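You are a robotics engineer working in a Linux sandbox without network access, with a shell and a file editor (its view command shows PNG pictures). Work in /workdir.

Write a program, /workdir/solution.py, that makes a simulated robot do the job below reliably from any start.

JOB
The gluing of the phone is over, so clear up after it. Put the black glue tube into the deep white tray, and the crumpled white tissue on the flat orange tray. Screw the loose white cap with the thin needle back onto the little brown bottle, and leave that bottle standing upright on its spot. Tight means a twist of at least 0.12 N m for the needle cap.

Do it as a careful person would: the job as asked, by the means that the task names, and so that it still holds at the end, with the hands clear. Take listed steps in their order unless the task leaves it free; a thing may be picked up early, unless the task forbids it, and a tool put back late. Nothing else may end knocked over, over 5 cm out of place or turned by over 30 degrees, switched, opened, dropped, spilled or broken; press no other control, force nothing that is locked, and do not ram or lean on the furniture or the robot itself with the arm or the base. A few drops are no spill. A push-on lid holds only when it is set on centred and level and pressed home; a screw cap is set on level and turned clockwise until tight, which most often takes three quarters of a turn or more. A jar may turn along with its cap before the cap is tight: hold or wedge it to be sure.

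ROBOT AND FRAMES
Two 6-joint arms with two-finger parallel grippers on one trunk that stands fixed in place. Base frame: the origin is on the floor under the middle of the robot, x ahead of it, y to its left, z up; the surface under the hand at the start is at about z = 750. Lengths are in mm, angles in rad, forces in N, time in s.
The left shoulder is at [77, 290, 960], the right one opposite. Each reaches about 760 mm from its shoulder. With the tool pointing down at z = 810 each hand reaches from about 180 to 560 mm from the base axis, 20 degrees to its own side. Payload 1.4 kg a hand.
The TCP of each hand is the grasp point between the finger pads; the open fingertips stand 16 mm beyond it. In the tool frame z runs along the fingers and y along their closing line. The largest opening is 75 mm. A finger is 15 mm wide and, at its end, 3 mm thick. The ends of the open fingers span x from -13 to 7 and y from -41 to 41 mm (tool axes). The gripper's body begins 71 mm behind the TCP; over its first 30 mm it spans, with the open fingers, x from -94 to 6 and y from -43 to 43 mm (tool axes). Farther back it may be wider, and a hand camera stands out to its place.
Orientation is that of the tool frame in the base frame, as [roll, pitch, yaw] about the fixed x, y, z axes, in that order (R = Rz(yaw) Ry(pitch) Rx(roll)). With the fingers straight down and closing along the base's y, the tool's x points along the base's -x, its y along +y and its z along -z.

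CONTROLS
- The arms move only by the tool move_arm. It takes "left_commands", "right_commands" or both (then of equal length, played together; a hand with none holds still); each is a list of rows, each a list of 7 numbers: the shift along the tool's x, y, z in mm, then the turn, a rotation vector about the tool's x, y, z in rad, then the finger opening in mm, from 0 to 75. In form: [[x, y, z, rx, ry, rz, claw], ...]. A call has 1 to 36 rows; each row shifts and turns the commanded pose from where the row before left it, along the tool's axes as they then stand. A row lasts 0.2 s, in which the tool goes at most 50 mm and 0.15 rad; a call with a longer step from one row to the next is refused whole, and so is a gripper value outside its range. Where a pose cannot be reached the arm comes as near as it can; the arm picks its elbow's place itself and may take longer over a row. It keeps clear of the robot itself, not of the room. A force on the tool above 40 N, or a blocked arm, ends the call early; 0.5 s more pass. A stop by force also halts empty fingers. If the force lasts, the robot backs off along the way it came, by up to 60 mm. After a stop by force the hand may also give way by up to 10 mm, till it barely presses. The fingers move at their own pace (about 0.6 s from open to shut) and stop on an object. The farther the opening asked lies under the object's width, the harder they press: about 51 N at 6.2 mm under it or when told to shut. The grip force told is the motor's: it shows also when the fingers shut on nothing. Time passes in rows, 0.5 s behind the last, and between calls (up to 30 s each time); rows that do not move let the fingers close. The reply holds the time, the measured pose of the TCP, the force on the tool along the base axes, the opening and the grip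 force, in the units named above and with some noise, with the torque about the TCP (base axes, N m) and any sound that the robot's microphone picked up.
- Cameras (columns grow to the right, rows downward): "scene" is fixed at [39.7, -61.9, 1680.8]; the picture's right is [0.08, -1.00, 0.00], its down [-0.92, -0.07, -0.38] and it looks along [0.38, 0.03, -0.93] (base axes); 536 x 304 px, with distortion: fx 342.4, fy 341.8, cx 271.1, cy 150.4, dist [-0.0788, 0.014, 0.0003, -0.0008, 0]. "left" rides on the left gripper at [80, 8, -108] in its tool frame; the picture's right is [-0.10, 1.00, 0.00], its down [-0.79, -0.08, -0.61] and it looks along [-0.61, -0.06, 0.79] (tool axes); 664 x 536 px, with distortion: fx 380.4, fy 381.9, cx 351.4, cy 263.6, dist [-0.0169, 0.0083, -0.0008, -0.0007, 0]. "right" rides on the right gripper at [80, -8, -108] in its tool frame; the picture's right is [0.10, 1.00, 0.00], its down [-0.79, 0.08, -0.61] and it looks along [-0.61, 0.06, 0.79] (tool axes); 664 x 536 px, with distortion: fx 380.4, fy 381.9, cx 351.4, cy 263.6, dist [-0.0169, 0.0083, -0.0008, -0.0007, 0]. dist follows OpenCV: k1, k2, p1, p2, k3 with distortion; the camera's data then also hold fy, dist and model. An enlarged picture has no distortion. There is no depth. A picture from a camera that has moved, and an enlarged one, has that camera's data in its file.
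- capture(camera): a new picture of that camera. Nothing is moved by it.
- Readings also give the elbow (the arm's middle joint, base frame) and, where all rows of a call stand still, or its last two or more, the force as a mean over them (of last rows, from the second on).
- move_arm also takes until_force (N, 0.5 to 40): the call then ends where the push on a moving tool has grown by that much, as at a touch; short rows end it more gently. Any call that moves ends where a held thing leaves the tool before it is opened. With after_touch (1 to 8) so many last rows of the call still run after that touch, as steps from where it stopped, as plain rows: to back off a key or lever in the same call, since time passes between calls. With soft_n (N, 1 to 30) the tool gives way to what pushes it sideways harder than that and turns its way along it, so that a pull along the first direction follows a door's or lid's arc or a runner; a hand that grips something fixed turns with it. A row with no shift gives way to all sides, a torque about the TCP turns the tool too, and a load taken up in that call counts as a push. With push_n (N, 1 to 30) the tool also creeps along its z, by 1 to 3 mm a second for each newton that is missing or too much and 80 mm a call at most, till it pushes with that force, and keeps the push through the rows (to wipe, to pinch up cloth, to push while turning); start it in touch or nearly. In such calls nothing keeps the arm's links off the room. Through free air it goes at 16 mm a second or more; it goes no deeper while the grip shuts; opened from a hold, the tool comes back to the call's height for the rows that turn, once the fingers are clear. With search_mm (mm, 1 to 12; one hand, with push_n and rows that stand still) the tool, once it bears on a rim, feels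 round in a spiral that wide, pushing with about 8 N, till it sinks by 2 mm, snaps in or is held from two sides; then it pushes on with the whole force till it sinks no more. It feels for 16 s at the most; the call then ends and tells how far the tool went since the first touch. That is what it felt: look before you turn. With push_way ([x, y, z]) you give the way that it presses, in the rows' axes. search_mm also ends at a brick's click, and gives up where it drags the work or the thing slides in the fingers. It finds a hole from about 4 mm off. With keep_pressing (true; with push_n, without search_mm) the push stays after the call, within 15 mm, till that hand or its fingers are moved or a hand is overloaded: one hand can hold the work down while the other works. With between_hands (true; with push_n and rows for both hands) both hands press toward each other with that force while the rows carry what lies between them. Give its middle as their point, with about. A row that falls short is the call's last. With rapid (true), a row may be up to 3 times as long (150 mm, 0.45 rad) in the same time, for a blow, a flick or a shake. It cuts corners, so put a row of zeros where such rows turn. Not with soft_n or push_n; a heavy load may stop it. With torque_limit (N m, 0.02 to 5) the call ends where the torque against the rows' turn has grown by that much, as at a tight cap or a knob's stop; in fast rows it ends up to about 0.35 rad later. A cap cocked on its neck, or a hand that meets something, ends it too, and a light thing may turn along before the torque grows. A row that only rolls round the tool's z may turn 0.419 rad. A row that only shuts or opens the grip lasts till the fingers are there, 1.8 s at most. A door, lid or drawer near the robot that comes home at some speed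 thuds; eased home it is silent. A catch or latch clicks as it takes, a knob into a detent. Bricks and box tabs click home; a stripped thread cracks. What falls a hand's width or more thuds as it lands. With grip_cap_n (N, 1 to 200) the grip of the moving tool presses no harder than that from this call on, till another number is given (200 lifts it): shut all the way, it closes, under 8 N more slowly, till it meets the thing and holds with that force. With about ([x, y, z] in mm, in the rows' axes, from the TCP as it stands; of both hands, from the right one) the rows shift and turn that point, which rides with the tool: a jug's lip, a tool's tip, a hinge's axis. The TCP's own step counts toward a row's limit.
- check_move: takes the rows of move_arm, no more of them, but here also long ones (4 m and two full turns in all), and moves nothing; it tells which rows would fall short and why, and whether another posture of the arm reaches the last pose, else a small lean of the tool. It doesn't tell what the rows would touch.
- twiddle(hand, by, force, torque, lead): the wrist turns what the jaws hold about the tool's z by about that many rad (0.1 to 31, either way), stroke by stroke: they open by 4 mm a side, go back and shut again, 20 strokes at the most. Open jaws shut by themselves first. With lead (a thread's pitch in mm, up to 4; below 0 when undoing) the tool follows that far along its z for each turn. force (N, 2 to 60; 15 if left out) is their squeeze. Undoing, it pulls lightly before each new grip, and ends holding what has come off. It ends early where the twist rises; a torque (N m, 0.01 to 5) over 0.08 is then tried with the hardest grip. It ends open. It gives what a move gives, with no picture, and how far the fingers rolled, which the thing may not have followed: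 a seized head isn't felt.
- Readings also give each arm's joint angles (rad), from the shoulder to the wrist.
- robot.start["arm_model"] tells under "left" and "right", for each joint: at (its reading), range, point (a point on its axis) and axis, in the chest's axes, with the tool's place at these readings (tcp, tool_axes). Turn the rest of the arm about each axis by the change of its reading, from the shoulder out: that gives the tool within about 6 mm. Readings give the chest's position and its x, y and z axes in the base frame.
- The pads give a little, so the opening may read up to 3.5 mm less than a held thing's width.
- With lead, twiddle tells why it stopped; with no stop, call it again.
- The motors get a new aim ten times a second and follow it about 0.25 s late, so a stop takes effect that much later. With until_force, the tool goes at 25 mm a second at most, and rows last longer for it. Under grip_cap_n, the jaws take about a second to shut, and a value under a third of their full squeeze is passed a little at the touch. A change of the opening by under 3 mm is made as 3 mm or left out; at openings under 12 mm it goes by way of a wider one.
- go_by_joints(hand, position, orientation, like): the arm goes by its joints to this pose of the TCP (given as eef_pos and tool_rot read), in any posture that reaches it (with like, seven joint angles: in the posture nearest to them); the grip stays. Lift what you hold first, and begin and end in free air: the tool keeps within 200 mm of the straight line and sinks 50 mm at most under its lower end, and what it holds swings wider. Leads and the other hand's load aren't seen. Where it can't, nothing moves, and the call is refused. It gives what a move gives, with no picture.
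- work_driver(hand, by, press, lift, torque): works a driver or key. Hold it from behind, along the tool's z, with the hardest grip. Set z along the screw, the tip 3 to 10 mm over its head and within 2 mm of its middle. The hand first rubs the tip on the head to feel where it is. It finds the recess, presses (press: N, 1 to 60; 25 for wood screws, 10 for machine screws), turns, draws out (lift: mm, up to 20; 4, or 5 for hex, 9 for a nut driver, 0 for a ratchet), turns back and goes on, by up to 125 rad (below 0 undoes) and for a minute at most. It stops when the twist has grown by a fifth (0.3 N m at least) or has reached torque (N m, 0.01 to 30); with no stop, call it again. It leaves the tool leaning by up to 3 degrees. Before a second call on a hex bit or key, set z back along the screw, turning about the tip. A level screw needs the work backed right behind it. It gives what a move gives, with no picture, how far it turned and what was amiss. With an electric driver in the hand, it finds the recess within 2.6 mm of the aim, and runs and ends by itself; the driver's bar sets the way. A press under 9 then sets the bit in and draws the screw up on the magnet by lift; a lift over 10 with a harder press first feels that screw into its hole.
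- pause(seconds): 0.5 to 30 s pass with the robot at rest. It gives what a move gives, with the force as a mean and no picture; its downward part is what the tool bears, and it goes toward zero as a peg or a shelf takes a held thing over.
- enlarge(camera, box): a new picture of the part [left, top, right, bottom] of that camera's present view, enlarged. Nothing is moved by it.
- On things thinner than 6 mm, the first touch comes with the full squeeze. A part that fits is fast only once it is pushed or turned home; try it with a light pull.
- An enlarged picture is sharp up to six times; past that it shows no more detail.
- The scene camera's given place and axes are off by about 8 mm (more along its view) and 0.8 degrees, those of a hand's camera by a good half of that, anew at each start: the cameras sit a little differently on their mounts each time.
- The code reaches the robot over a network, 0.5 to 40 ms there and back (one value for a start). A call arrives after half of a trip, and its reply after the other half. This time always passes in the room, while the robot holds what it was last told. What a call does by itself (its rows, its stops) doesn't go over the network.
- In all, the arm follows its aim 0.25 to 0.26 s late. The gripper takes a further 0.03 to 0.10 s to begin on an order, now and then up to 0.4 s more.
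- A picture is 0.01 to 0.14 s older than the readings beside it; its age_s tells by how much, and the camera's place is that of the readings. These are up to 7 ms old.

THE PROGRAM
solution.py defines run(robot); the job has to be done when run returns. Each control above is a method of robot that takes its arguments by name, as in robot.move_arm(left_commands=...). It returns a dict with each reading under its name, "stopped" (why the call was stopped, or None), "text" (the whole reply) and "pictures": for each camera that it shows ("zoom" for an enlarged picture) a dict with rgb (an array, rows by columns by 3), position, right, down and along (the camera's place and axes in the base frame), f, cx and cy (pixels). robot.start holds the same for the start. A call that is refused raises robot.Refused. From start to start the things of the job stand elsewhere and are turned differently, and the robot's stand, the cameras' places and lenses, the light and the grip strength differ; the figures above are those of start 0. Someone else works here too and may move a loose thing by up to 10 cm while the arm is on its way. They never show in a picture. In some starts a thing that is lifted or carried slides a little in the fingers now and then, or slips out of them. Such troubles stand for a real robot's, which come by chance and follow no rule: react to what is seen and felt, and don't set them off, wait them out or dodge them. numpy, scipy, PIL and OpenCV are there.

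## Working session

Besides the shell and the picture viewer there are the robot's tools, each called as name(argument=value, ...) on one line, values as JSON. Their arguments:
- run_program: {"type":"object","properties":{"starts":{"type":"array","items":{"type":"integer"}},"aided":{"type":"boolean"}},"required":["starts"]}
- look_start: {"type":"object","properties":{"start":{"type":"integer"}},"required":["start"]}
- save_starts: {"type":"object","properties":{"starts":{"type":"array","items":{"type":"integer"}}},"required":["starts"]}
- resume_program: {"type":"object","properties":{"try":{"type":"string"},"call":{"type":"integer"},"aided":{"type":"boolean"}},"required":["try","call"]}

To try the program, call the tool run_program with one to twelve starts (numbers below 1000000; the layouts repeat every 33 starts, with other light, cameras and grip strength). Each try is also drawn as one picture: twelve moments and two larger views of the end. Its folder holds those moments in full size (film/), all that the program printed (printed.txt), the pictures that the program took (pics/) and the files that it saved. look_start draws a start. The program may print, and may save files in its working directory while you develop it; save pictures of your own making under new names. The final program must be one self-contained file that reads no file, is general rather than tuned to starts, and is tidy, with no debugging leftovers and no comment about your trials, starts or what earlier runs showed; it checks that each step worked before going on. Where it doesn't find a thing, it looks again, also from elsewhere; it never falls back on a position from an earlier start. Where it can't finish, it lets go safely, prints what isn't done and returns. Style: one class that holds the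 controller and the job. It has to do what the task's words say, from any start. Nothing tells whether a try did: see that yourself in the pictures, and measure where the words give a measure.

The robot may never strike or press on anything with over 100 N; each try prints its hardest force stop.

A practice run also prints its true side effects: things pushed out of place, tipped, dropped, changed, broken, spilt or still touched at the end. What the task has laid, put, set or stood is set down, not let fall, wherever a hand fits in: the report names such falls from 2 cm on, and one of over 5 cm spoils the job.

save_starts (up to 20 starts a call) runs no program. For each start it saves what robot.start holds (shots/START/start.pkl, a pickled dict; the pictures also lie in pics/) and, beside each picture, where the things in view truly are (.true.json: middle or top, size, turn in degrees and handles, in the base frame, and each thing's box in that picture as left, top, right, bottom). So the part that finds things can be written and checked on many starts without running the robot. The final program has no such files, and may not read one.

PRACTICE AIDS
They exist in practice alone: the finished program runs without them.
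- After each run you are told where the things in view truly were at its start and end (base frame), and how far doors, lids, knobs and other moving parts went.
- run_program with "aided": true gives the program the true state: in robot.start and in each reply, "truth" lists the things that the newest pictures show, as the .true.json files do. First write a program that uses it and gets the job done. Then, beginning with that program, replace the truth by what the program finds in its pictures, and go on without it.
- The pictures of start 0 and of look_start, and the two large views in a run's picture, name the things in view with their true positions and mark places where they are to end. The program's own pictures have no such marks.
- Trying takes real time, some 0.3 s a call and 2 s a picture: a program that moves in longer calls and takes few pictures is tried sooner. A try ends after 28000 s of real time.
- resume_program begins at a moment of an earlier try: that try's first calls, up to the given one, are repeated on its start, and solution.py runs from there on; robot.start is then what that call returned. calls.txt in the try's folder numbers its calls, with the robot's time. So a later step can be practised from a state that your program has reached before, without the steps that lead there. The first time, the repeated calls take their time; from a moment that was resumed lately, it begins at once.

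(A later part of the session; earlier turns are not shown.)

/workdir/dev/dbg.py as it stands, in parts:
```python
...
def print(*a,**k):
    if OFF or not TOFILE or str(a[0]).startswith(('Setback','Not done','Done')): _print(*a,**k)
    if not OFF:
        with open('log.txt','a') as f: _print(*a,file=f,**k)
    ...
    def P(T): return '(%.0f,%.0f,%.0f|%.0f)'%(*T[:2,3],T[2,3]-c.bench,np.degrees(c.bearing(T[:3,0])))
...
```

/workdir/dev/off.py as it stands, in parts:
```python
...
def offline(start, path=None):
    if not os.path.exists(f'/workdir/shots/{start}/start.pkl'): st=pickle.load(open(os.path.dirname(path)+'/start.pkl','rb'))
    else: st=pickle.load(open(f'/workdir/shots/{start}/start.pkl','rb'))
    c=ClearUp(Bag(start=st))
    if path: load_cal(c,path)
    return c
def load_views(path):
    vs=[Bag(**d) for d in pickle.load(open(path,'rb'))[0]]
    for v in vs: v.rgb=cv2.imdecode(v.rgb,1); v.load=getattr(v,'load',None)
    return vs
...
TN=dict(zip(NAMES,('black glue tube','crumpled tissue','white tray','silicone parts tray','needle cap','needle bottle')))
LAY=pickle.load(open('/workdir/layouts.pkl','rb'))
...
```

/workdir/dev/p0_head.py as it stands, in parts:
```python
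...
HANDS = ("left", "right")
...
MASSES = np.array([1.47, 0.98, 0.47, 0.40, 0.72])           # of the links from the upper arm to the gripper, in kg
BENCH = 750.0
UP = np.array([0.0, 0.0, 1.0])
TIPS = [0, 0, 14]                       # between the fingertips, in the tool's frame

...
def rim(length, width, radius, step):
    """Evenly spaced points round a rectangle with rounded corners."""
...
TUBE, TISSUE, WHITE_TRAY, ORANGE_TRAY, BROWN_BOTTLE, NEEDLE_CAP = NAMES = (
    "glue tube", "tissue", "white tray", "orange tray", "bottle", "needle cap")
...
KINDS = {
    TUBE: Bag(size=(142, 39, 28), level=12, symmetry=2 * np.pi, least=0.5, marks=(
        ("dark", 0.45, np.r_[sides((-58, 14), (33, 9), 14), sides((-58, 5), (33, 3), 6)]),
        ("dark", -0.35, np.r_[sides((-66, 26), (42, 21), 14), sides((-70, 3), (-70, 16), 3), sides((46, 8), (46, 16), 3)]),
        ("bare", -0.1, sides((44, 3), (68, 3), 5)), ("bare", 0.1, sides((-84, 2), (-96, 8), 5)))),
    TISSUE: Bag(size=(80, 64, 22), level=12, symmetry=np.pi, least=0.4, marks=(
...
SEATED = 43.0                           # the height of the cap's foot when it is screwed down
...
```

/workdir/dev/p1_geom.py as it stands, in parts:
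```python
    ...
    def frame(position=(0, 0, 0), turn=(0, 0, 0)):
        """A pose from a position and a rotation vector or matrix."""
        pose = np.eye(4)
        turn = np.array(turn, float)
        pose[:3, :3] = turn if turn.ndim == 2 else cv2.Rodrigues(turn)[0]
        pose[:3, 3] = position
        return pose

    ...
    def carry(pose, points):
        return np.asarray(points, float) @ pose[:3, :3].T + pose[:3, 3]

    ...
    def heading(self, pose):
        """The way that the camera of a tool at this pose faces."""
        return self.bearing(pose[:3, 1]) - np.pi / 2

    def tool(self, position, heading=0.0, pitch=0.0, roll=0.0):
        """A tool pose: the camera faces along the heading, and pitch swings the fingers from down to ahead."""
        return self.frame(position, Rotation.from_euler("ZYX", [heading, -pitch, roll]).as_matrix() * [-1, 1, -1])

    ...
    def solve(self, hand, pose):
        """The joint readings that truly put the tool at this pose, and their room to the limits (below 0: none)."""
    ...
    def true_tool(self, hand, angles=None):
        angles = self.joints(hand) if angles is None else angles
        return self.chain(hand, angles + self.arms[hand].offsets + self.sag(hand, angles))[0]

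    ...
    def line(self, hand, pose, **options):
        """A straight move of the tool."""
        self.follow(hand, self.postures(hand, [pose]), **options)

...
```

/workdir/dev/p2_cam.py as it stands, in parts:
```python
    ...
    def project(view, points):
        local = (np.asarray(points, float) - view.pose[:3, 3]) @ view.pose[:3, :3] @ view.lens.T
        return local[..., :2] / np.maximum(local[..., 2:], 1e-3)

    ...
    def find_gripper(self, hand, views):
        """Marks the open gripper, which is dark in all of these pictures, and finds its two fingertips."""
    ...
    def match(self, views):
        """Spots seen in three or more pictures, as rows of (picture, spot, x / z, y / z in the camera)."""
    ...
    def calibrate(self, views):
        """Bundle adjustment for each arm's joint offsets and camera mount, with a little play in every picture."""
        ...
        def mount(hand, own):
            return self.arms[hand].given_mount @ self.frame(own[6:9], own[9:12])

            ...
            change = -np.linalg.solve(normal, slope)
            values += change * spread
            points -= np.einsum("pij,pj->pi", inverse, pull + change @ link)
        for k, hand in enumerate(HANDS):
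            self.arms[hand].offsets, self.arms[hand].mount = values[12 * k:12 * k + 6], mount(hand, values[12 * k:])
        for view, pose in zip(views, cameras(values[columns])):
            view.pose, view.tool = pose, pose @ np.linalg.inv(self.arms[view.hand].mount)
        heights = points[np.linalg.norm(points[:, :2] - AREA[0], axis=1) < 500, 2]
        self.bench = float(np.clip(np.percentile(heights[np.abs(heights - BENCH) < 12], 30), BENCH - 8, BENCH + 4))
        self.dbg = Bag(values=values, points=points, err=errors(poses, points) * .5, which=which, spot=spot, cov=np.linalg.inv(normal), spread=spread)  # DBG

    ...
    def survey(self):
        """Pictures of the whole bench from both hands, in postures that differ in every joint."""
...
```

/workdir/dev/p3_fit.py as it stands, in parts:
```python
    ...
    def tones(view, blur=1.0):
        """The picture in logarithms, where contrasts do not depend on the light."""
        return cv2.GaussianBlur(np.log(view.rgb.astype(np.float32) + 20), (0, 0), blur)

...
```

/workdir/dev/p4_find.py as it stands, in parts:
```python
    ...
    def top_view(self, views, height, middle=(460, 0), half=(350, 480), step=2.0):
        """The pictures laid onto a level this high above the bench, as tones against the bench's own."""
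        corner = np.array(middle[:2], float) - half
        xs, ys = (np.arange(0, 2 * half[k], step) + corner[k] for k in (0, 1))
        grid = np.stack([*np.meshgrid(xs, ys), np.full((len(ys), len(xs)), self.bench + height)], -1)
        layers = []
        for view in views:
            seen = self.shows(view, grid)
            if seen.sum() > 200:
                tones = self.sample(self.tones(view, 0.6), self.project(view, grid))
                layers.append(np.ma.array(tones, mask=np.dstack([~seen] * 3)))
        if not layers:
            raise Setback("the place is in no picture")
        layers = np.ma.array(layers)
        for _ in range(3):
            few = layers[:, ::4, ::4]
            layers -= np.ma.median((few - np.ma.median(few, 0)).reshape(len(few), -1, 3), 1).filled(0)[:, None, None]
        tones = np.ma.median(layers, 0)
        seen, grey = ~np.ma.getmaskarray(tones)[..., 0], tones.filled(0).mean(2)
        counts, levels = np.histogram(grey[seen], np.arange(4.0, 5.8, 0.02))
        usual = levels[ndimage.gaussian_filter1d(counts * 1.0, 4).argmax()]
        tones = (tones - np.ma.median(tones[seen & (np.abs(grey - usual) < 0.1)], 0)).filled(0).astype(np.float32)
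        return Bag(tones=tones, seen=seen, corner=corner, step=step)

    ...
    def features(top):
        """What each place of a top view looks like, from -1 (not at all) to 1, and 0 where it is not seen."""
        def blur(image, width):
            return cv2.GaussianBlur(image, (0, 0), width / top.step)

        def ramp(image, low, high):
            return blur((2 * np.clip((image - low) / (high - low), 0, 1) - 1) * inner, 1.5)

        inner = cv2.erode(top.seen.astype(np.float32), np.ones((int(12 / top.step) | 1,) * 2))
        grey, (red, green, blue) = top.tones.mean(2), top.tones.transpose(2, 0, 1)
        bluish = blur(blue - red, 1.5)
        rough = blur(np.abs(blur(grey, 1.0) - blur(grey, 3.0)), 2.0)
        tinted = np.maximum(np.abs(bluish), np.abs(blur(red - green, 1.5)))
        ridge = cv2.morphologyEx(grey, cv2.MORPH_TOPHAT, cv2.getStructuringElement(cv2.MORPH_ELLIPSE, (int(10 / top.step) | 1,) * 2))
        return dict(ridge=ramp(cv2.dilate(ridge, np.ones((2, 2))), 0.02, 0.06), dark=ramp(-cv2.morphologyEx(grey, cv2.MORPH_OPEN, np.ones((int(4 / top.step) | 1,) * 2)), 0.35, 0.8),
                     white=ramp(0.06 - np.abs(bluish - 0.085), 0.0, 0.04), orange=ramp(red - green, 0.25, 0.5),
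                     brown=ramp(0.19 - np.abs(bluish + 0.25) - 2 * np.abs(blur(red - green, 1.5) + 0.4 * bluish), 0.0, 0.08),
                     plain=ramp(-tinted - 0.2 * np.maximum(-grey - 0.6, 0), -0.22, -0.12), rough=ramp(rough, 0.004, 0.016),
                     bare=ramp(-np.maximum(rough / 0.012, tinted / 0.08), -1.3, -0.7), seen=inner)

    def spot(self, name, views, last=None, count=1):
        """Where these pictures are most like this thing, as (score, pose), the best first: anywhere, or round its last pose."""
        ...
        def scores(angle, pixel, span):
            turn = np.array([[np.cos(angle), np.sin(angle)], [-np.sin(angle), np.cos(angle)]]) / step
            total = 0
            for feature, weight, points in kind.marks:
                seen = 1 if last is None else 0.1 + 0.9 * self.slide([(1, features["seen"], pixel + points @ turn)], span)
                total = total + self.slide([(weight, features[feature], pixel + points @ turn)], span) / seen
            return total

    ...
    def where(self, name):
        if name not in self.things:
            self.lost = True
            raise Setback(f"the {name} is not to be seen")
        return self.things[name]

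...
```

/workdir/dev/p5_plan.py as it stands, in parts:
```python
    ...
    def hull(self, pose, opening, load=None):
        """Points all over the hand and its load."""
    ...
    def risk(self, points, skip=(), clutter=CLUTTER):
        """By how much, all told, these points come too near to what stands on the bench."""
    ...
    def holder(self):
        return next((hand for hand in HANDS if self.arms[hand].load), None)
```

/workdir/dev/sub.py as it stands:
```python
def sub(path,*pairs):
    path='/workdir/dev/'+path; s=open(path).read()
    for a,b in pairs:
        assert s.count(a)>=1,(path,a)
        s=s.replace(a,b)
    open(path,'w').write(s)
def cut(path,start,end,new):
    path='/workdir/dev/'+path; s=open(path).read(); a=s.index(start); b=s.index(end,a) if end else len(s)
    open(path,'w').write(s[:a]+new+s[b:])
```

View /workdir/s.png

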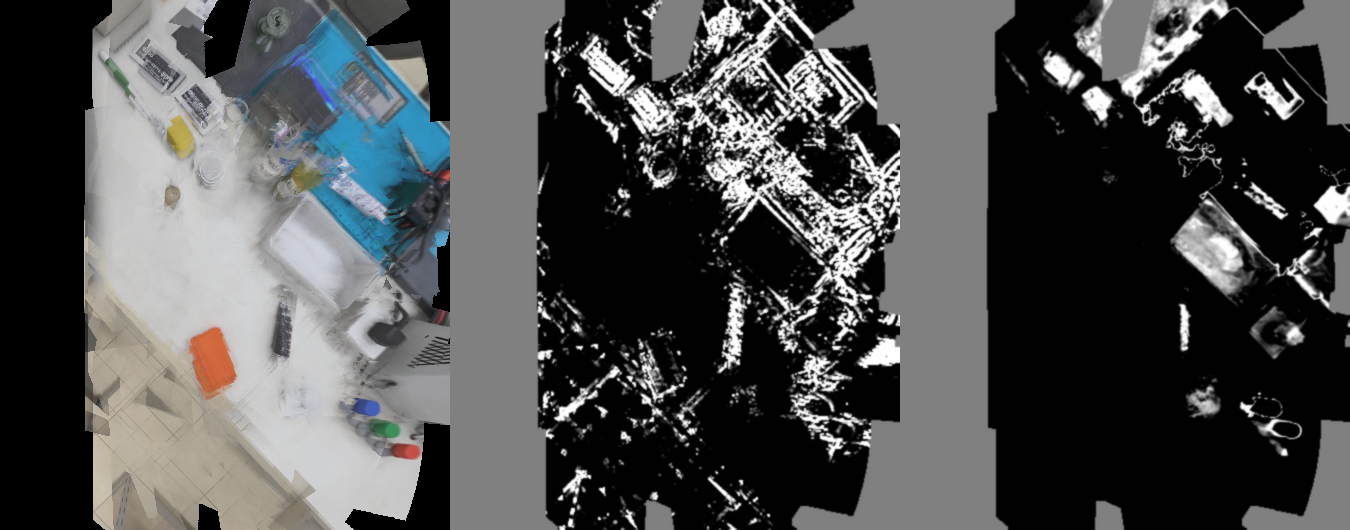

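```bash
cd /workdir && cat > an31.py <<'E'
exec(open('/workdir/dev/off.py').read())
run=sys.argv[1]; s=int(run.split('start')[1]); c=offline(s,f'runs/{run}/survey.pkl')
_,arms,c.bench,c.things,more=pickle.load(open(f'runs/{run}/{sys.argv[2]}.pkl','rb'))
for h in HANDS: vars(c.arms[h]).update(arms[h])
c.clutter=pickle.load(open(f'runs/{run}/clutter.pkl','rb'))
hand=c.holder(); self=c
helper, load, here = HANDS[hand == "left"], self.arms[hand].load, self.things[BROWN_BOTTLE][:3, 3]
middle = np.array([330, 200 * self.arms[hand].side, self.bench])
for share, height, turn in product(np.linspace(0, 1, 5), (115, 165), (0, 0.4, 0.8)):
    cap = self.frame(here + share * (middle - here) + (height + SEATED) * UP)
    clasp = self.clasp(helper, cap)
    cap = cap @ self.frame(turn=UP * (self.heading(clasp) - 1.9 - turn))
    poses = [cap @ self.frame(turn=-UP * angle) @ np.linalg.inv(load.pose) for angle in (-0.1, 0, 0.4, 0.8)]
    approach = [clasp @ self.frame([0, 0, z]) for z in (5, -55)]
    print(share,height,turn,np.degrees(c.heading(poses[1])).round(),np.array([c.solve(hand,p)[1] for p in poses]),np.array([c.solve(helper,p)[1] for p in approach]),[round(self.risk(self.hull(pose, 60), [BROWN_BOTTLE])) for pose in approach])
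print(np.degrees(c.arms['left'].limits))
E
python an31.py 042_start14 f038; ls runs/*/survey.pkl
```

```text
0.0 115 0 -232.0 [-0.95 -0.84 -0.4   0.02] [-0.06 -0.29] [0, 17]
0.0 115 0.4 -255.0 [-0.51 -0.4   0.02  0.06] [-0.06 -0.29] [0, 17]
0.0 115 0.8 83.0 [-0.08  0.02  0.06 -0.07] [-0.06 -0.29] [0, 17]
0.0 165 0 -232.0 [-0.95 -0.84 -0.4  -0.1 ] [0.16 0.02] [0, 0]
0.0 165 0.4 -255.0 [-0.51 -0.4  -0.1  -0.29] [0.16 0.02] [0, 0]
0.0 165 0.8 83.0 [-0.08 -0.1  -0.29 -1.  ] [0.16 0.02] [0, 0]
0.25 115 0 -225.0 [-1.01 -0.9  -0.46 -0.03] [-0.   -0.21] [0, 0]
0.25 115 0.4 -248.0 [-0.57 -0.46 -0.03  0.25] [-0.   -0.21] [0, 0]
0.25 115 0.8 89.0 [-0.13 -0.03  0.25  0.2 ] [-0.   -0.21] [0, 0]
0.25 165 0 -225.0 [-1.01 -0.9  -0.46 -0.03] [0.2  0.06] [0, 0]
0.25 165 0.4 -248.0 [-0.57 -0.46 -0.03  0.05] [0.2  0.06] [0, 0]
0.25 165 0.8 89.0 [-0.13 -0.03  0.05 -0.01] [0.2  0.06] [0, 0]
0.5 115 0 -219.0 [-1.04 -0.93 -0.48 -0.05] [ 0.07 -0.13] [0, 0]
0.5 115 0.4 -242.0 [-0.59 -0.48 -0.05  0.35] [ 0.07 -0.13] [0, 0]
0.5 115 0.8 -265.0 [-0.16 -0.05  0.35  0.32] [ 0.07 -0.13] [0, 0]
0.5 165 0 -219.0 [-1.04 -0.93 -0.48 -0.05] [0.26 0.12] [0, 0]
0.5 165 0.4 -242.0 [-0.59 -0.48 -0.05  0.16] [0.26 0.12] [0, 0]
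0.5 165 0.8 -265.0 [-0.16 -0.05  0.16  0.13] [0.26 0.12] [0, 0]
0.75 115 0 -214.0 [-1.05 -0.93 -0.47 -0.04] [ 0.16 -0.03] [0, 0]
0.75 115 0.4 -236.0 [-0.59 -0.47 -0.04  0.38] [ 0.16 -0.03] [0, 0]
0.75 115 0.8 -259.0 [-0.14 -0.04  0.38  0.39] [ 0.16 -0.03] [0, 0]
0.75 165 0 -214.0 [-1.05 -0.93 -0.47 -0.04] [0.33 0.19] [0, 0]
0.75 165 0.4 -236.0 [-0.59 -0.47 -0.04  0.21] [0.33 0.19] [0, 0]
0.75 165 0.8 -259.0 [-0.14 -0.04  0.21  0.2 ] [0.33 0.19] [0, 0]
1.0 115 0 -209.0 [-1.   -0.88 -0.42  0.02] [ 0.26 -1.36] [0, 0]
1.0 115 0.4 -232.0 [-0.53 -0.42  0.02  0.43] [ 0.26 -1.36] [0, 0]
1.0 115 0.8 -255.0 [-0.08  0.02  0.43  0.42] [ 0.26 -1.36] [0, 0]
1.0 165 0 -209.0 [-1.   -0.88 -0.42  0.02] [0.41 0.26] [0, 0]
1.0 165 0.4 -232.0 [-0.53 -0.42  0.02  0.23] [0.41 0.26] [0, 0]
1.0 165 0.8 -255.0 [-0.08  0.02  0.23  0.23] [0.41 0.26] [0, 0]
[[-148.  173.]
 [ -88.  118.]
 [   2.  175.]
 [ -88.   88.]
 [   2.  178.]
 [-118.  118.]]
runs/007_start0/survey.pkl
runs/009_start0/survey.pkl
runs/018_start0/survey.pkl
runs/018_start1/survey.pkl
runs/018_start14/survey.pkl
runs/018_start2/survey.pkl
runs/018_start22/survey.pkl
runs/018_start3/survey.pkl
runs/024_start0/survey.pkl
runs/025_start0/survey.pkl
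runs/030_start0/survey.pkl
runs/033_start1/survey.pkl
runs/033_start14/survey.pkl
runs/033_start2/survey.pkl
runs/033_start3/survey.pkl
runs/042_start14/survey.pkl
runs/042_start2/survey.pkl
runs/042_start3/survey.pkl
```

```bash
cd /workdir && cat > /tmp/p.py <<'E'
exec(open('dev/sub.py').read())
sub('dev/p4_find.py',
('''        layers = []
        for view in views:''','''        layers, lines = [], []
        for view in views:'''),
('''                layers.append(np.ma.array(tones, mask=np.dstack([~seen] * 3)))
''','''                layers.append(np.ma.array(tones, mask=np.dstack([~seen] * 3)))
                down, right = np.gradient(tones.mean(2), step)
                lines.append(np.ma.array((right + 1j * down) ** 2 / (right ** 2 + down ** 2 + FAINT ** 2), mask=~seen))
'''),
('''        return Bag(tones=tones, seen=seen, corner=corner, step=step)''',
'''        return Bag(tones=tones, lines=np.ma.array(lines).mean(0).filled(0), seen=seen, corner=corner, step=step)'''),
('''                     bare=ramp(''','''                     lines=blur(top.lines.real * inner, 1.5) + 1j * blur(top.lines.imag * inner, 1.5), bare=ramp('''),
('''            total = 0
            for feature, weight, points in kind.marks:''','''            total, features["across"] = 0, (features["lines"] * np.exp(-2j * angle)).real.astype(np.float32)
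            for feature, weight, points in kind.marks:'''))
sub('dev/p0_head.py',('BENCH = 750.0\n','BENCH = 750.0\nFAINT = 0.006\n'))
E
python /tmp/p.py
cat > an32.py <<'E'
exec(open('/workdir/dev/off.py').read())
runs=['018_start0','018_start1','018_start2','018_start3','018_start14','018_start22','042_start3','042_start14']
R=rim(213,123,12,8); long=np.abs(R[:,1])>61; short=np.abs(R[:,0])>106
Ri=rim(183,93,5,8); li=np.abs(Ri[:,1])>46; si=np.abs(Ri[:,0])>91
old=KINDS[WHITE_TRAY].marks
V={'old':old,'lines':(("across",-.6,R[long]),("across",.4,R[short])),
 'lines+plain':(("across",-.5,R[long]),("across",.35,R[short]),("plain",.15,rim(196,106,5,16))),
 'all':(("across",-.42,R[long]),("across",.28,R[short]),("plain",.12,rim(196,106,5,16)),("ridge",.1,rim(211,121,11,8)),("ridge",-.08,rim(196,106,5,12))),
}
for run in runs:
    s=int(run.split('start')[1]); f=f'runs/{run}/survey.pkl'; c=offline(s,f); vs=load_views(f); c.bench=pickle.load(open(f,'rb'))[2]
    cache={}; tv=c.top_view
    def top_view(views,h,m,half,step):
        if (h,FAINT) not in cache: cache[h,FAINT]=tv(views,h,m,half,step)
        return cache[h,FAINT]
    c.top_view=top_view
    out=[]
    for k,m in V.items():
      for FAINT in ((0.006,) if k=='old' else (0.004,0.008)):
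        KINDS[WHITE_TRAY].marks=m
        r=c.spot(WHITE_TRAY,vs,None,8); t=where(s,WHITE_TRAY)[0]
        d=[np.linalg.norm(p[:2,3]-t) for _,p in r]
        out.append('%.2f/%.2f%s'%(r[0][0],max([x[0] for x,dd in zip(r,d) if dd>35] or [0]),'' if d[0]<30 else '!'))
    print(run,out,r[0][1][:2,3])
E
python an32.py
```

```text
Traceback (most recent call last):
  File "/tmp/p.py", line 2, in <module>
    sub('dev/p4_find.py',
    ~~~^^^^^^^^^^^^^^^^^^
  File "<string>", line 2, in sub
FileNotFoundError: [Errno 2] No such file or directory: '/workdir/dev/dev/p4_find.py'
Traceback (most recent call last):
  File "/workdir/an32.py", line 11, in <module>
    s=int(run.split('start')[1]); f=f'runs/{run}/survey.pkl'; c=offline(s,f); vs=load_views(f); c.bench=pickle.load(open(f,'rb'))[2]
                                                                                                        ~~~~~~~~~~~~~~~~~~~~~~~~~^^^
IndexError: tuple index out of range
```

```bash
cd /workdir && sed -i "s#'dev/p#'p#" /tmp/p.py && python /tmp/p.py && sed -i "s/c.bench=pickle.load(open(f,'rb'))\[2\]/c.bench=(list(pickle.load(open(f,'rb')))+[745])[2]/" an32.py && python an32.py
```

```text
018_start0 ['0.36/0.26', '0.55/0.44', '0.53/0.41', '0.61/0.52', '0.59/0.47', '0.53/0.43', '0.51/0.39'] [504.09  46.66]
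018_start1 ['0.41/0.28', '0.60/0.44', '0.57/0.38', '0.65/0.52', '0.63/0.47', '0.58/0.42', '0.56/0.38'] [514.74  34.64]
018_start2 ['0.38/0.29', '0.67/0.52', '0.63/0.51', '0.72/0.55', '0.68/0.53', '0.62/0.45', '0.60/0.44'] [508.5  -14.44]
018_start3 ['0.26/0.25', '0.62/0.46!', '0.56/0.40', '0.68/0.54!', '0.62/0.46', '0.55/0.43', '0.51/0.38'] [629.94 -20.99]
018_start14 ['0.32/0.25', '0.58/0.44', '0.54/0.40', '0.64/0.53', '0.60/0.49', '0.55/0.41', '0.53/0.39'] [514.26  49.49]
018_start22 ['0.36/0.36!', '0.52/0.52!', '0.48/0.48!', '0.57/0.57!', '0.53/0.53!', '0.51/0.51!', '0.48/0.48!'] [632.94 -69.96]
042_start3 ['0.28/0.23', '0.66/0.47', '0.60/0.45', '0.71/0.55', '0.66/0.52', '0.58/0.44', '0.54/0.40'] [634.98 -20.84]
042_start14 ['0.53/0.25', '0.73/0.44', '0.70/0.40', '0.76/0.52', '0.74/0.47', '0.69/0.40', '0.67/0.37'] [523.28  39.51]
```

```bash
cd /workdir && cat > an33.py <<'E'
exec(open('/workdir/dev/off.py').read())
R=rim(213,123,12,8); long=np.abs(R[:,1])>61; short=np.abs(R[:,0])>106
old=KINDS[WHITE_TRAY].marks
new=(("across",-.42,R[long]),("across",.28,R[short]),("plain",.12,rim(196,106,5,16)),("ridge",.1,rim(211,121,11,8)),("ridge",-.08,rim(196,106,5,12)))
FAINT=0.008; ims=[]
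for run in sys.argv[1:]:
    s=int(run.split('start')[1]); f=f'runs/{run}/survey.pkl'; c=offline(s,f); vs=load_views(f); c.bench=(list(pickle.load(open(f,'rb')))+[745])[2]
    ps=[]
    for m in (old,new):
        KINDS[WHITE_TRAY].marks=m; ps.append(c.spot(WHITE_TRAY,vs)[0][1])
    order=sorted(vs,key=lambda v:np.linalg.norm(c.project(v,ps[1][:3,3])-[340,170]))
    for v in order[:3]:
        u0=c.project(v,ps[1][:3,3]+[0,0,20]); x0,y0=np.clip(u0-[150,110],0,[664-300,536-220]).astype(int)
        im=cv2.resize(v.rgb[y0:y0+220,x0:x0+300],None,fx=1.6,fy=1.6,interpolation=cv2.INTER_CUBIC)
        for p,col in zip(ps,((255,0,0),(0,160,0))):
            for u in (c.project(v,c.carry(p,np.c_[R,np.full(len(R),32)]))-[x0,y0])*1.6: cv2.circle(im,tuple(np.int32(u)),1,col,-1)
        ims.append(im[...,::-1])
cv2.imwrite('s.png',np.vstack([np.hstack(ims[i:i+3]) for i in range(0,len(ims),3)]))
E
python an33.py 042_start3 018_start22 042_start2
```

```text
(no output)
```

View /workdir/s.png

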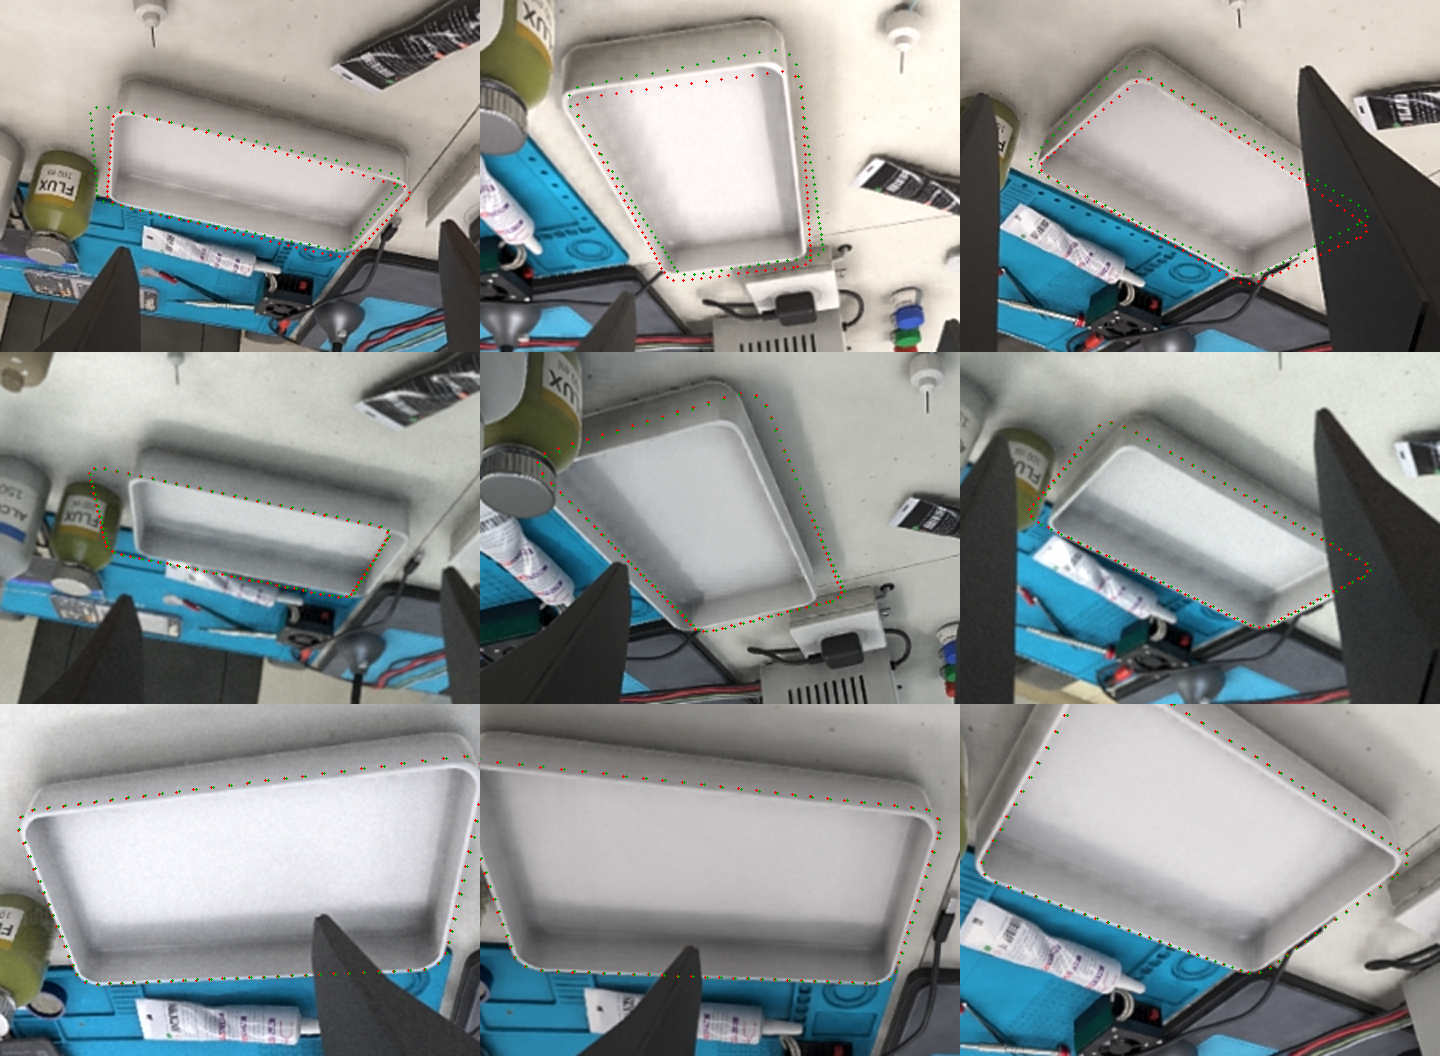

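```bash
cd /workdir && cat > an34.py <<'E'
exec(open('/workdir/dev/off.py').read())
import matplotlib; matplotlib.use('Agg'); import matplotlib.pyplot as plt
runs=sys.argv[1:]; fig,ax=plt.subplots(2,len(runs),figsize=(4.2*len(runs),8))
for k,run in enumerate(runs):
    s=int(run.split('start')[1]); f=f'runs/{run}/survey.pkl'; c=offline(s); vs=load_views(f)
    for v in vs: v.tool=c.true_tool(v.hand,v.angles); v.pose=v.tool@c.arms[v.hand].mount
    t=time.time(); c.calibrate(vs); P=c.dbg.points; n=np.bincount(c.dbg.spot)
    m=(np.abs(P[:,2]-748)<25)&(np.abs(P[:,1])<550)&(P[:,0]<900)&(P[:,0]>100)
    sc=ax[0,k].scatter(-P[m,1],P[m,0],c=P[m,2],vmin=735,vmax=760,cmap='jet',s=n[m]*2); ax[0,k].set_title(run+' %.1f'%c.bench)
    ax[1,k].scatter(P[m,0],P[m,2],c=P[m,1],s=n[m]*2,cmap='coolwarm'); ax[1,k].grid()
    print(run,'%.1fs'%(time.time()-t),len(P),[np.degrees(c.arms[h].offsets) for h in HANDS])
plt.tight_layout(); plt.savefig('s.png',dpi=75)
E
python an34.py 042_start3 018_start22 042_start2 042_start14 033_start1
```

```text
Traceback (most recent call last):
  File "/workdir/an34.py", line 2, in <module>
    import matplotlib; matplotlib.use('Agg'); import matplotlib.pyplot as plt
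    ^^^^^^^^^^^^^^^^^
ModuleNotFoundError: No module named 'matplotlib'
```

View /workdir/s.png

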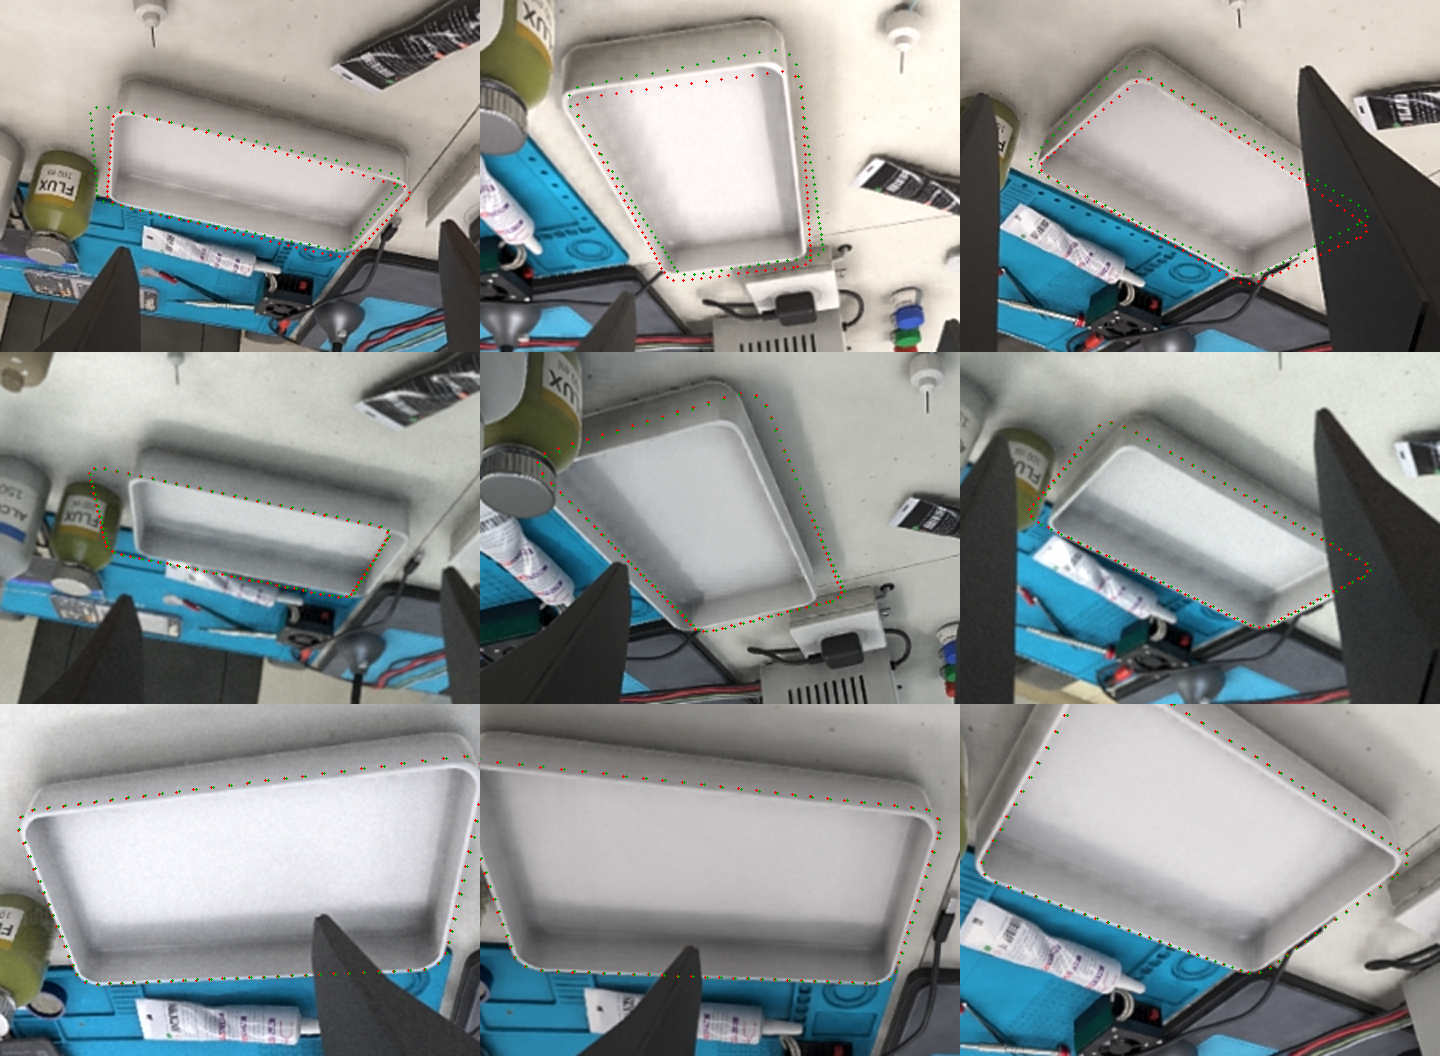

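```bash
cd /workdir && cat > an34.py <<'E'
exec(open('/workdir/dev/off.py').read())
runs=sys.argv[1:]; ims=[]
for k,run in enumerate(runs):
    s=int(run.split('start')[1]); f=f'runs/{run}/survey.pkl'; c=offline(s); vs=load_views(f)
    for v in vs: v.tool=c.true_tool(v.hand,v.angles); v.pose=v.tool@c.arms[v.hand].mount
    t=time.time(); c.calibrate(vs); P=c.dbg.points; n=np.bincount(c.dbg.spot)
    m=(np.abs(P[:,2]-748)<25)&(np.abs(P[:,1])<550)&(P[:,0]<900)&(P[:,0]>100)
    im=np.full((600,300,3),255,np.uint8)
    for z in range(730,775,5): 
        for o in (0,300): cv2.line(im,(0,o+int(150-(z-750)*6)),(300,o+int(150-(z-750)*6)),(200,200,200) if z!=750 else (0,0,0))
    for p,q in zip(P[m],n[m]):
        col=(0,0,255) if q>4 else (255,150,0)
        cv2.circle(im,(int((p[0]-200)*300/700),int(150-(p[2]-750)*6)),1,col,-1); cv2.circle(im,(int((550-p[1])*300/1100),300+int(150-(p[2]-750)*6)),1,col,-1)
    cv2.putText(im,run+' %.1f'%c.bench,(5,290),0,.5,(0,0,0)); im[:,-1]=0; ims.append(im)
    print(run,'%.1fs'%(time.time()-t),len(P),[np.degrees(c.arms[h].offsets) for h in HANDS])
cv2.imwrite('s.png',np.hstack(ims))
E
python an34.py 042_start3 018_start22 042_start2 042_start14 033_start1
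```

```text
042_start3 2.9s 194 [array([-0.97,  0.09,  0.01,  2.05,  1.91,  1.48]), array([ 1.19, -0.21,  0.03, -1.69, -0.69, -0.53])]
018_start22 2.9s 179 [array([ 0.21,  0.11,  0.06, -0.01, -1.18,  1.03]), array([-1.77,  0.27,  0.08,  2.12, -1.82,  0.81])]
042_start2 3.0s 245 [array([ 0.15, -0.13, -0.11,  0.29, -0.26, -0.19]), array([-0.16, -0.13,  0.11,  0.69,  1.04,  0.95])]
042_start14 3.1s 316 [array([-0.97,  0.15,  0.06, -1.91, -0.24,  1.28]), array([ 0.49,  0.33, -0.28, -3.74, -0.69, -4.52])]
033_start1 3.1s 222 [array([ 0.12,  0.03, -0.14, -1.49, -0.  , -1.89]), array([-1.  ,  0.13, -0.06, -1.11, -2.71, -3.95])]
```

View /workdir/s.png

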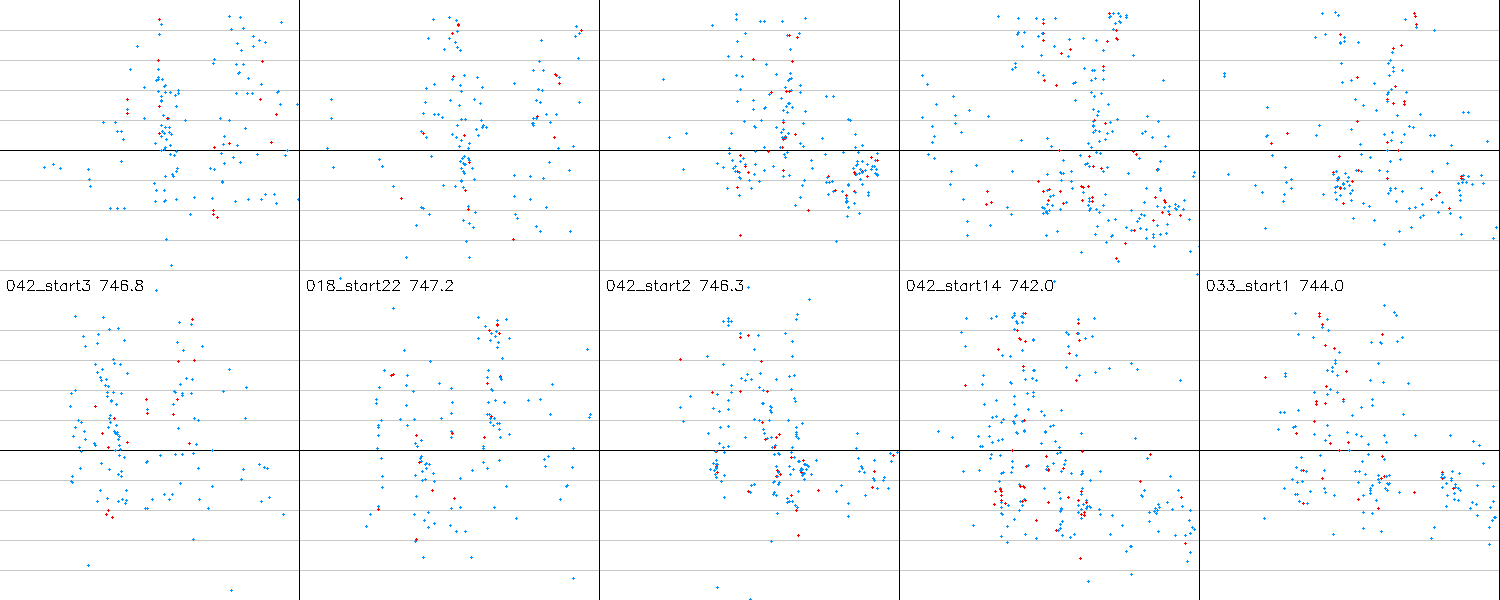

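```bash
cd /workdir && cat > an35.py <<'E'
exec(open('/workdir/dev/off.py').read())
runs='018_start0 042_start3 018_start22 042_start2 042_start14 033_start1'.split()
data=[]
for run in runs:
    s=int(run.split('start')[1]); f=f'runs/{run}/survey.pkl'; c=offline(s); vs=load_views(f)
    for v in vs: v.tool=c.true_tool(v.hand,v.angles); v.pose=v.tool@c.arms[v.hand].mount
    for h in HANDS: c.find_gripper(h,[v for v in vs if v.hand==h])
    seen=c.match(vs); c.match=lambda vs,seen=seen: seen; c.find_gripper=lambda *a: None
    data.append((s,c,vs))
for F in eval(sys.argv[1]):
    FLEX=np.array([.9,F[0],F[1],F[2],F[3],F[3]])*1e-3; out=[]; cost=0
    for s,c,vs in data:
        c.calibrate(vs); d=c.dbg; P=d.points
        cost+=((d.values/d.spread)**2).sum()+(1.5**2*np.log1p((d.err**2).sum(1)*4/1.5**2)).sum()
        e=[]
        for lo,hi in ((200,560),(560,900)):
            m=(np.abs(P[:,2]-748)<22)&(np.abs(P[:,1])<550)&(P[:,0]<hi)&(P[:,0]>lo); e.append(np.percentile(P[m,2],15)-750)
        out.append('%.0f,%.0f'%tuple(e))
    print(F,'%.1f'%cost,out,np.degrees(np.mean([c.arms[h].offsets for s,c,vs in data for h in HANDS],0)),np.mean([c.arms[h].mount[:3,3]-c.arms[h].given_mount[:3,3] for s,c,vs in data for h in HANDS],0))
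E
python an35.py "[(.9,.9,8,8),(0,.9,8,8),(0,0,8,8),(.45,.45,8,8),(.9,0,8,8),(.45,.45,5,8),(.45,.45,11,8),(.45,.45,8,5),(.45,1.5,8,8)]"
```

```text
(0.9, 0.9, 8, 8) 7321.1 ['-8,-9', '-6,-8', '-10,-8', '-5,-7', '-10,-13', '-7,-10'] [-0.26  0.06  0.   -0.32 -0.42 -0.6 ] [ 0.81  0.08 -0.84]
(0, 0.9, 8, 8) 7453.4 ['-8,-9', '-6,-8', '-9,-10', '-5,-7', '-10,-13', '-7,-10'] [-0.28  0.53  0.03 -0.44 -0.44 -0.63] [ 0.84  0.09 -0.79]
(0, 0, 8, 8) 7438.2 ['-7,-8', '-5,-7', '-8,-9', '-3,-6', '-9,-12', '-6,-9'] [-0.28  0.53  0.09 -0.21 -0.44 -0.63] [ 0.87  0.09 -0.81]
(0.45, 0.45, 8, 8) 7333.1 ['-7,-9', '-5,-7', '-9,-8', '-4,-6', '-10,-12', '-7,-9'] [-0.27  0.29  0.05 -0.27 -0.43 -0.61] [ 0.84  0.09 -0.83]
(0.9, 0, 8, 8) 7300.0 ['-7,-8', '-5,-7', '-8,-8', '-4,-6', '-9,-12', '-6,-8'] [-0.26  0.05  0.07 -0.09 -0.41 -0.59] [ 0.83  0.09 -0.86]
(0.45, 0.45, 5, 8) 7336.6 ['-7,-9', '-5,-7', '-9,-8', '-4,-6', '-10,-13', '-7,-9'] [-0.27  0.29  0.09 -0.23 -0.43 -0.61] [ 0.84  0.09 -0.92]
(0.45, 0.45, 11, 8) 7403.0 ['-8,-9', '-5,-7', '-8,-9', '-4,-6', '-10,-12', '-7,-9'] [-0.27  0.3   0.01 -0.3  -0.43 -0.61] [ 0.84  0.09 -0.73]
(0.45, 0.45, 8, 5) 7346.2 ['-7,-9', '-5,-7', '-8,-8', '-4,-6', '-10,-12', '-6,-9'] [-0.27  0.29  0.04 -0.27 -0.43 -0.61] [ 0.8   0.09 -0.88]
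(0.45, 1.5, 8, 8) 7355.8 ['-9,-10', '-7,-9', '-10,-9', '-6,-7', '-11,-13', '-8,-11'] [-0.28  0.3  -0.02 -0.54 -0.43 -0.62] [ 0.81  0.09 -0.8 ]
```

```bash
cd /workdir && cat > /tmp/p.py <<'E'
exec(open('dev/sub.py').read())
sub('p2_cam.py',('''        self.bench = float(np.clip(np.percentile(heights[np.abs(heights - BENCH) < 12], 30), BENCH - 8, BENCH + 4))''',
'''        self.bench = float(np.clip(np.percentile([BENCH, *heights[np.abs(heights - BENCH) < 22]], 17), BENCH - 12, BENCH + 4))'''))
E
python /tmp/p.py
cat >> dev/off.py <<'E'
def recal(run):
    s=int(run.split('start')[1]); f=f'/workdir/runs/{run}/survey.pkl'; c=offline(s) if s<33 else offline(s,f); vs=load_views(f)
    for a in c.arms.values(): a.offsets=np.zeros(6); a.mount=a.given_mount
    for v in vs: v.tool=c.true_tool(v.hand,v.angles); v.pose=v.tool@c.arms[v.hand].mount
    c.calibrate(vs); return s,c,vs
E
python - <<'E'
s=open('/workdir/an32.py').read()
s=s.replace("s=int(run.split('start')[1]); f=f'runs/{run}/survey.pkl'; c=offline(s,f); vs=load_views(f); c.bench=(list(pickle.load(open(f,'rb')))+[745])[2]","s,c,vs=recal(run)")
s=s.replace("'' if d[0]<30 else '!'","' %.0f'%d[0]").replace("print(run,out,r[0][1][:2,3])","print(run,'%.1f'%c.bench,out)").replace("(0.004,0.008)","(0.008,0.016)")
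open('/workdir/an32.py','w').write(s)
E
python an32.py
```

```text
018_start0 742.2 ['0.66/0.30 9', '0.73/0.44 9', '0.67/0.37 9', '0.76/0.52 9', '0.71/0.43 9', '0.74/0.44 9', '0.70/0.38 9']
018_start1 741.6 ['0.64/0.29 2', '0.72/0.45 2', '0.65/0.36 2', '0.76/0.53 2', '0.70/0.37 2', '0.72/0.44 1', '0.68/0.35 0']
018_start2 745.1 ['0.59/0.31 9', '0.69/0.48 9', '0.63/0.41 9', '0.74/0.50 9', '0.68/0.45 9', '0.71/0.44 9', '0.67/0.40 9']
018_start3 745.5 ['0.33/0.24 21', '0.63/0.41 25', '0.51/0.36 24', '0.69/0.49 25', '0.58/0.40 24', '0.58/0.40 23', '0.50/0.32 23']
018_start14 739.4 ['0.61/0.25 8', '0.75/0.42 9', '0.69/0.38 9', '0.78/0.49 9', '0.73/0.41 9', '0.75/0.40 8', '0.69/0.35 9']
018_start22 742.2 ['0.32/0.25 19', '0.57/0.43 25', '0.50/0.35 23', '0.63/0.51 24', '0.58/0.42 23', '0.54/0.42 26', '0.49/0.34 24']
042_start3 744.3 ['0.34/0.24 20', '0.67/0.46 22', '0.55/0.42 21', '0.72/0.51 22', '0.61/0.42 21', '0.61/0.41 21', '0.54/0.36 20']
042_start14 739.9 ['0.61/0.25 7', '0.77/0.42 8', '0.70/0.38 7', '0.80/0.51 7', '0.74/0.42 7', '0.75/0.36 7', '0.70/0.34 7']
```

```bash
cd /workdir && cat > an36.py <<'E'
exec(open('/workdir/dev/off.py').read())
for n in NAMES: print(n,Counter(str(LAY[s][TN[n]].get('size')) for s in range(33) if TN[n] in LAY[s]).most_common(4))
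for run in ['042_start3','018_start22','042_start2']:
    s,c,vs=recal(run); out=[]
    for lv in (20,24,28,32,36):
        KINDS[WHITE_TRAY].level=lv; sc,p=c.spot(WHITE_TRAY,vs)[0]; out.append('%.2f %s'%(sc,(p[:2,3]-where(s,WHITE_TRAY)[0]).round()))
    print(run,c.bench,out)
E
python an36.py
```

```text
glue tube [('[26.0, 39.0, 139.0]', 33)]
tissue [('None', 33)]
white tray [('[200.0, 112.0]', 27), ('[215.0, 125.0, 32.0]', 6)]
orange tray [('[118.0, 76.0, 11.0]', 33)]
bottle [('[53.0, 40.0, 49.0]', 33)]
needle cap [('[31.0, 31.0, 49.0]', 33)]
042_start3 744.297786288265 ['0.28 [ 8. 17.]', '0.48 [ 1. 17.]', '0.58 [-4. 18.]', '0.34 [-8. 18.]', '0.25 [-10.  22.]']
018_start22 742.195813572715 ['0.42 [ -4. -12.]', '0.51 [-9. -9.]', '0.42 [-14.  -8.]', '0.32 [-18.  -4.]', '0.36 [-24.  -1.]']
042_start2 744.7041913173025 ['0.28 [ 211. -260.]', '0.40 [-0. -4.]', '0.59 [-4. -2.]', '0.54 [-9. -2.]', '0.36 [-14.  -1.]']
```

```bash
cd /workdir && cat > an37.py <<'E'
exec(open('/workdir/dev/off.py').read())
runs=['018_start0','018_start1','018_start2','018_start3','018_start14','018_start22','042_start3','042_start14']
R=rim(213,123,12,8); long=np.abs(R[:,1])>61; short=np.abs(R[:,0])>106
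V={'all':(("across",-.42,R[long]),("across",.28,R[short]),("plain",.12,rim(196,106,5,16)),("ridge",.1,rim(211,121,11,8)),("ridge",-.08,rim(196,106,5,12))),
 'b':(("across",-.3,R[long]),("across",.25,R[short]),("plain",.12,rim(196,106,5,16)),("ridge",.2,rim(211,121,11,8)),("ridge",-.13,rim(196,106,5,12))),
 'c':(("across",-.3,R[long]),("across",.25,R[short]),("plain",.1,rim(196,106,5,16)),("ridge",.18,rim(211,121,11,8)),("ridge",-.12,rim(196,106,5,12)),("white",.05,rim(180,90,5,16))),
}
FAINT=0.008; KINDS[WHITE_TRAY].level=28
for run in runs:
    s,c,vs=recal(run); cache={}; tv=c.top_view
    def top_view(views,h,m,half,step):
        if (h,c.bench) not in cache: cache[h,c.bench]=tv(views,h,m,half,step)
        return cache[h,c.bench]
    c.top_view=top_view; out=[]; b=c.bench
    for k,m in V.items():
      for db in (0,4):
        KINDS[WHITE_TRAY].marks=m; c.bench=b+db
        r=c.spot(WHITE_TRAY,vs,None,8); t=where(s,WHITE_TRAY)[0]
        d=[np.linalg.norm(p[:2,3]-t) for _,p in r]
        out.append('%.2f/%.2f %.0f'%(r[0][0],max([x[0] for x,dd in zip(r,d) if dd>60] or [0]),d[0]))
    print(run,out)
E
python an37.py
```

```text
018_start0 ['0.79/0.36 5', '0.74/0.36 9', '0.76/0.32 5', '0.72/0.32 9', '0.75/0.31 5', '0.70/0.32 9']
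018_start1 ['0.79/0.36 4', '0.72/0.33 1', '0.74/0.31 4', '0.69/0.31 1', '0.73/0.28 4', '0.68/0.30 1']
018_start2 ['0.80/0.38 5', '0.71/0.44 9', '0.77/0.35 5', '0.68/0.40 9', '0.72/0.31 5', '0.64/0.37 9']
018_start3 ['0.71/0.36 19', '0.58/0.33 23', '0.68/0.30 20', '0.51/0.27 22', '0.63/0.26 20', '0.46/0.23 22']
018_start14 ['0.78/0.38 10', '0.75/0.38 8', '0.74/0.33 10', '0.71/0.33 8', '0.71/0.33 10', '0.68/0.33 8']
018_start22 ['0.67/0.33 17', '0.54/0.30 26', '0.60/0.29 17', '0.46/0.26 26', '0.58/0.24 17', '0.45/0.23 27']
042_start3 ['0.74/0.37 17', '0.61/0.34 21', '0.71/0.32 17', '0.54/0.27 20', '0.66/0.28 17', '0.50/0.23 20']
042_start14 ['0.79/0.37 9', '0.75/0.36 7', '0.74/0.33 10', '0.72/0.32 7', '0.72/0.33 9', '0.69/0.33 7']
```

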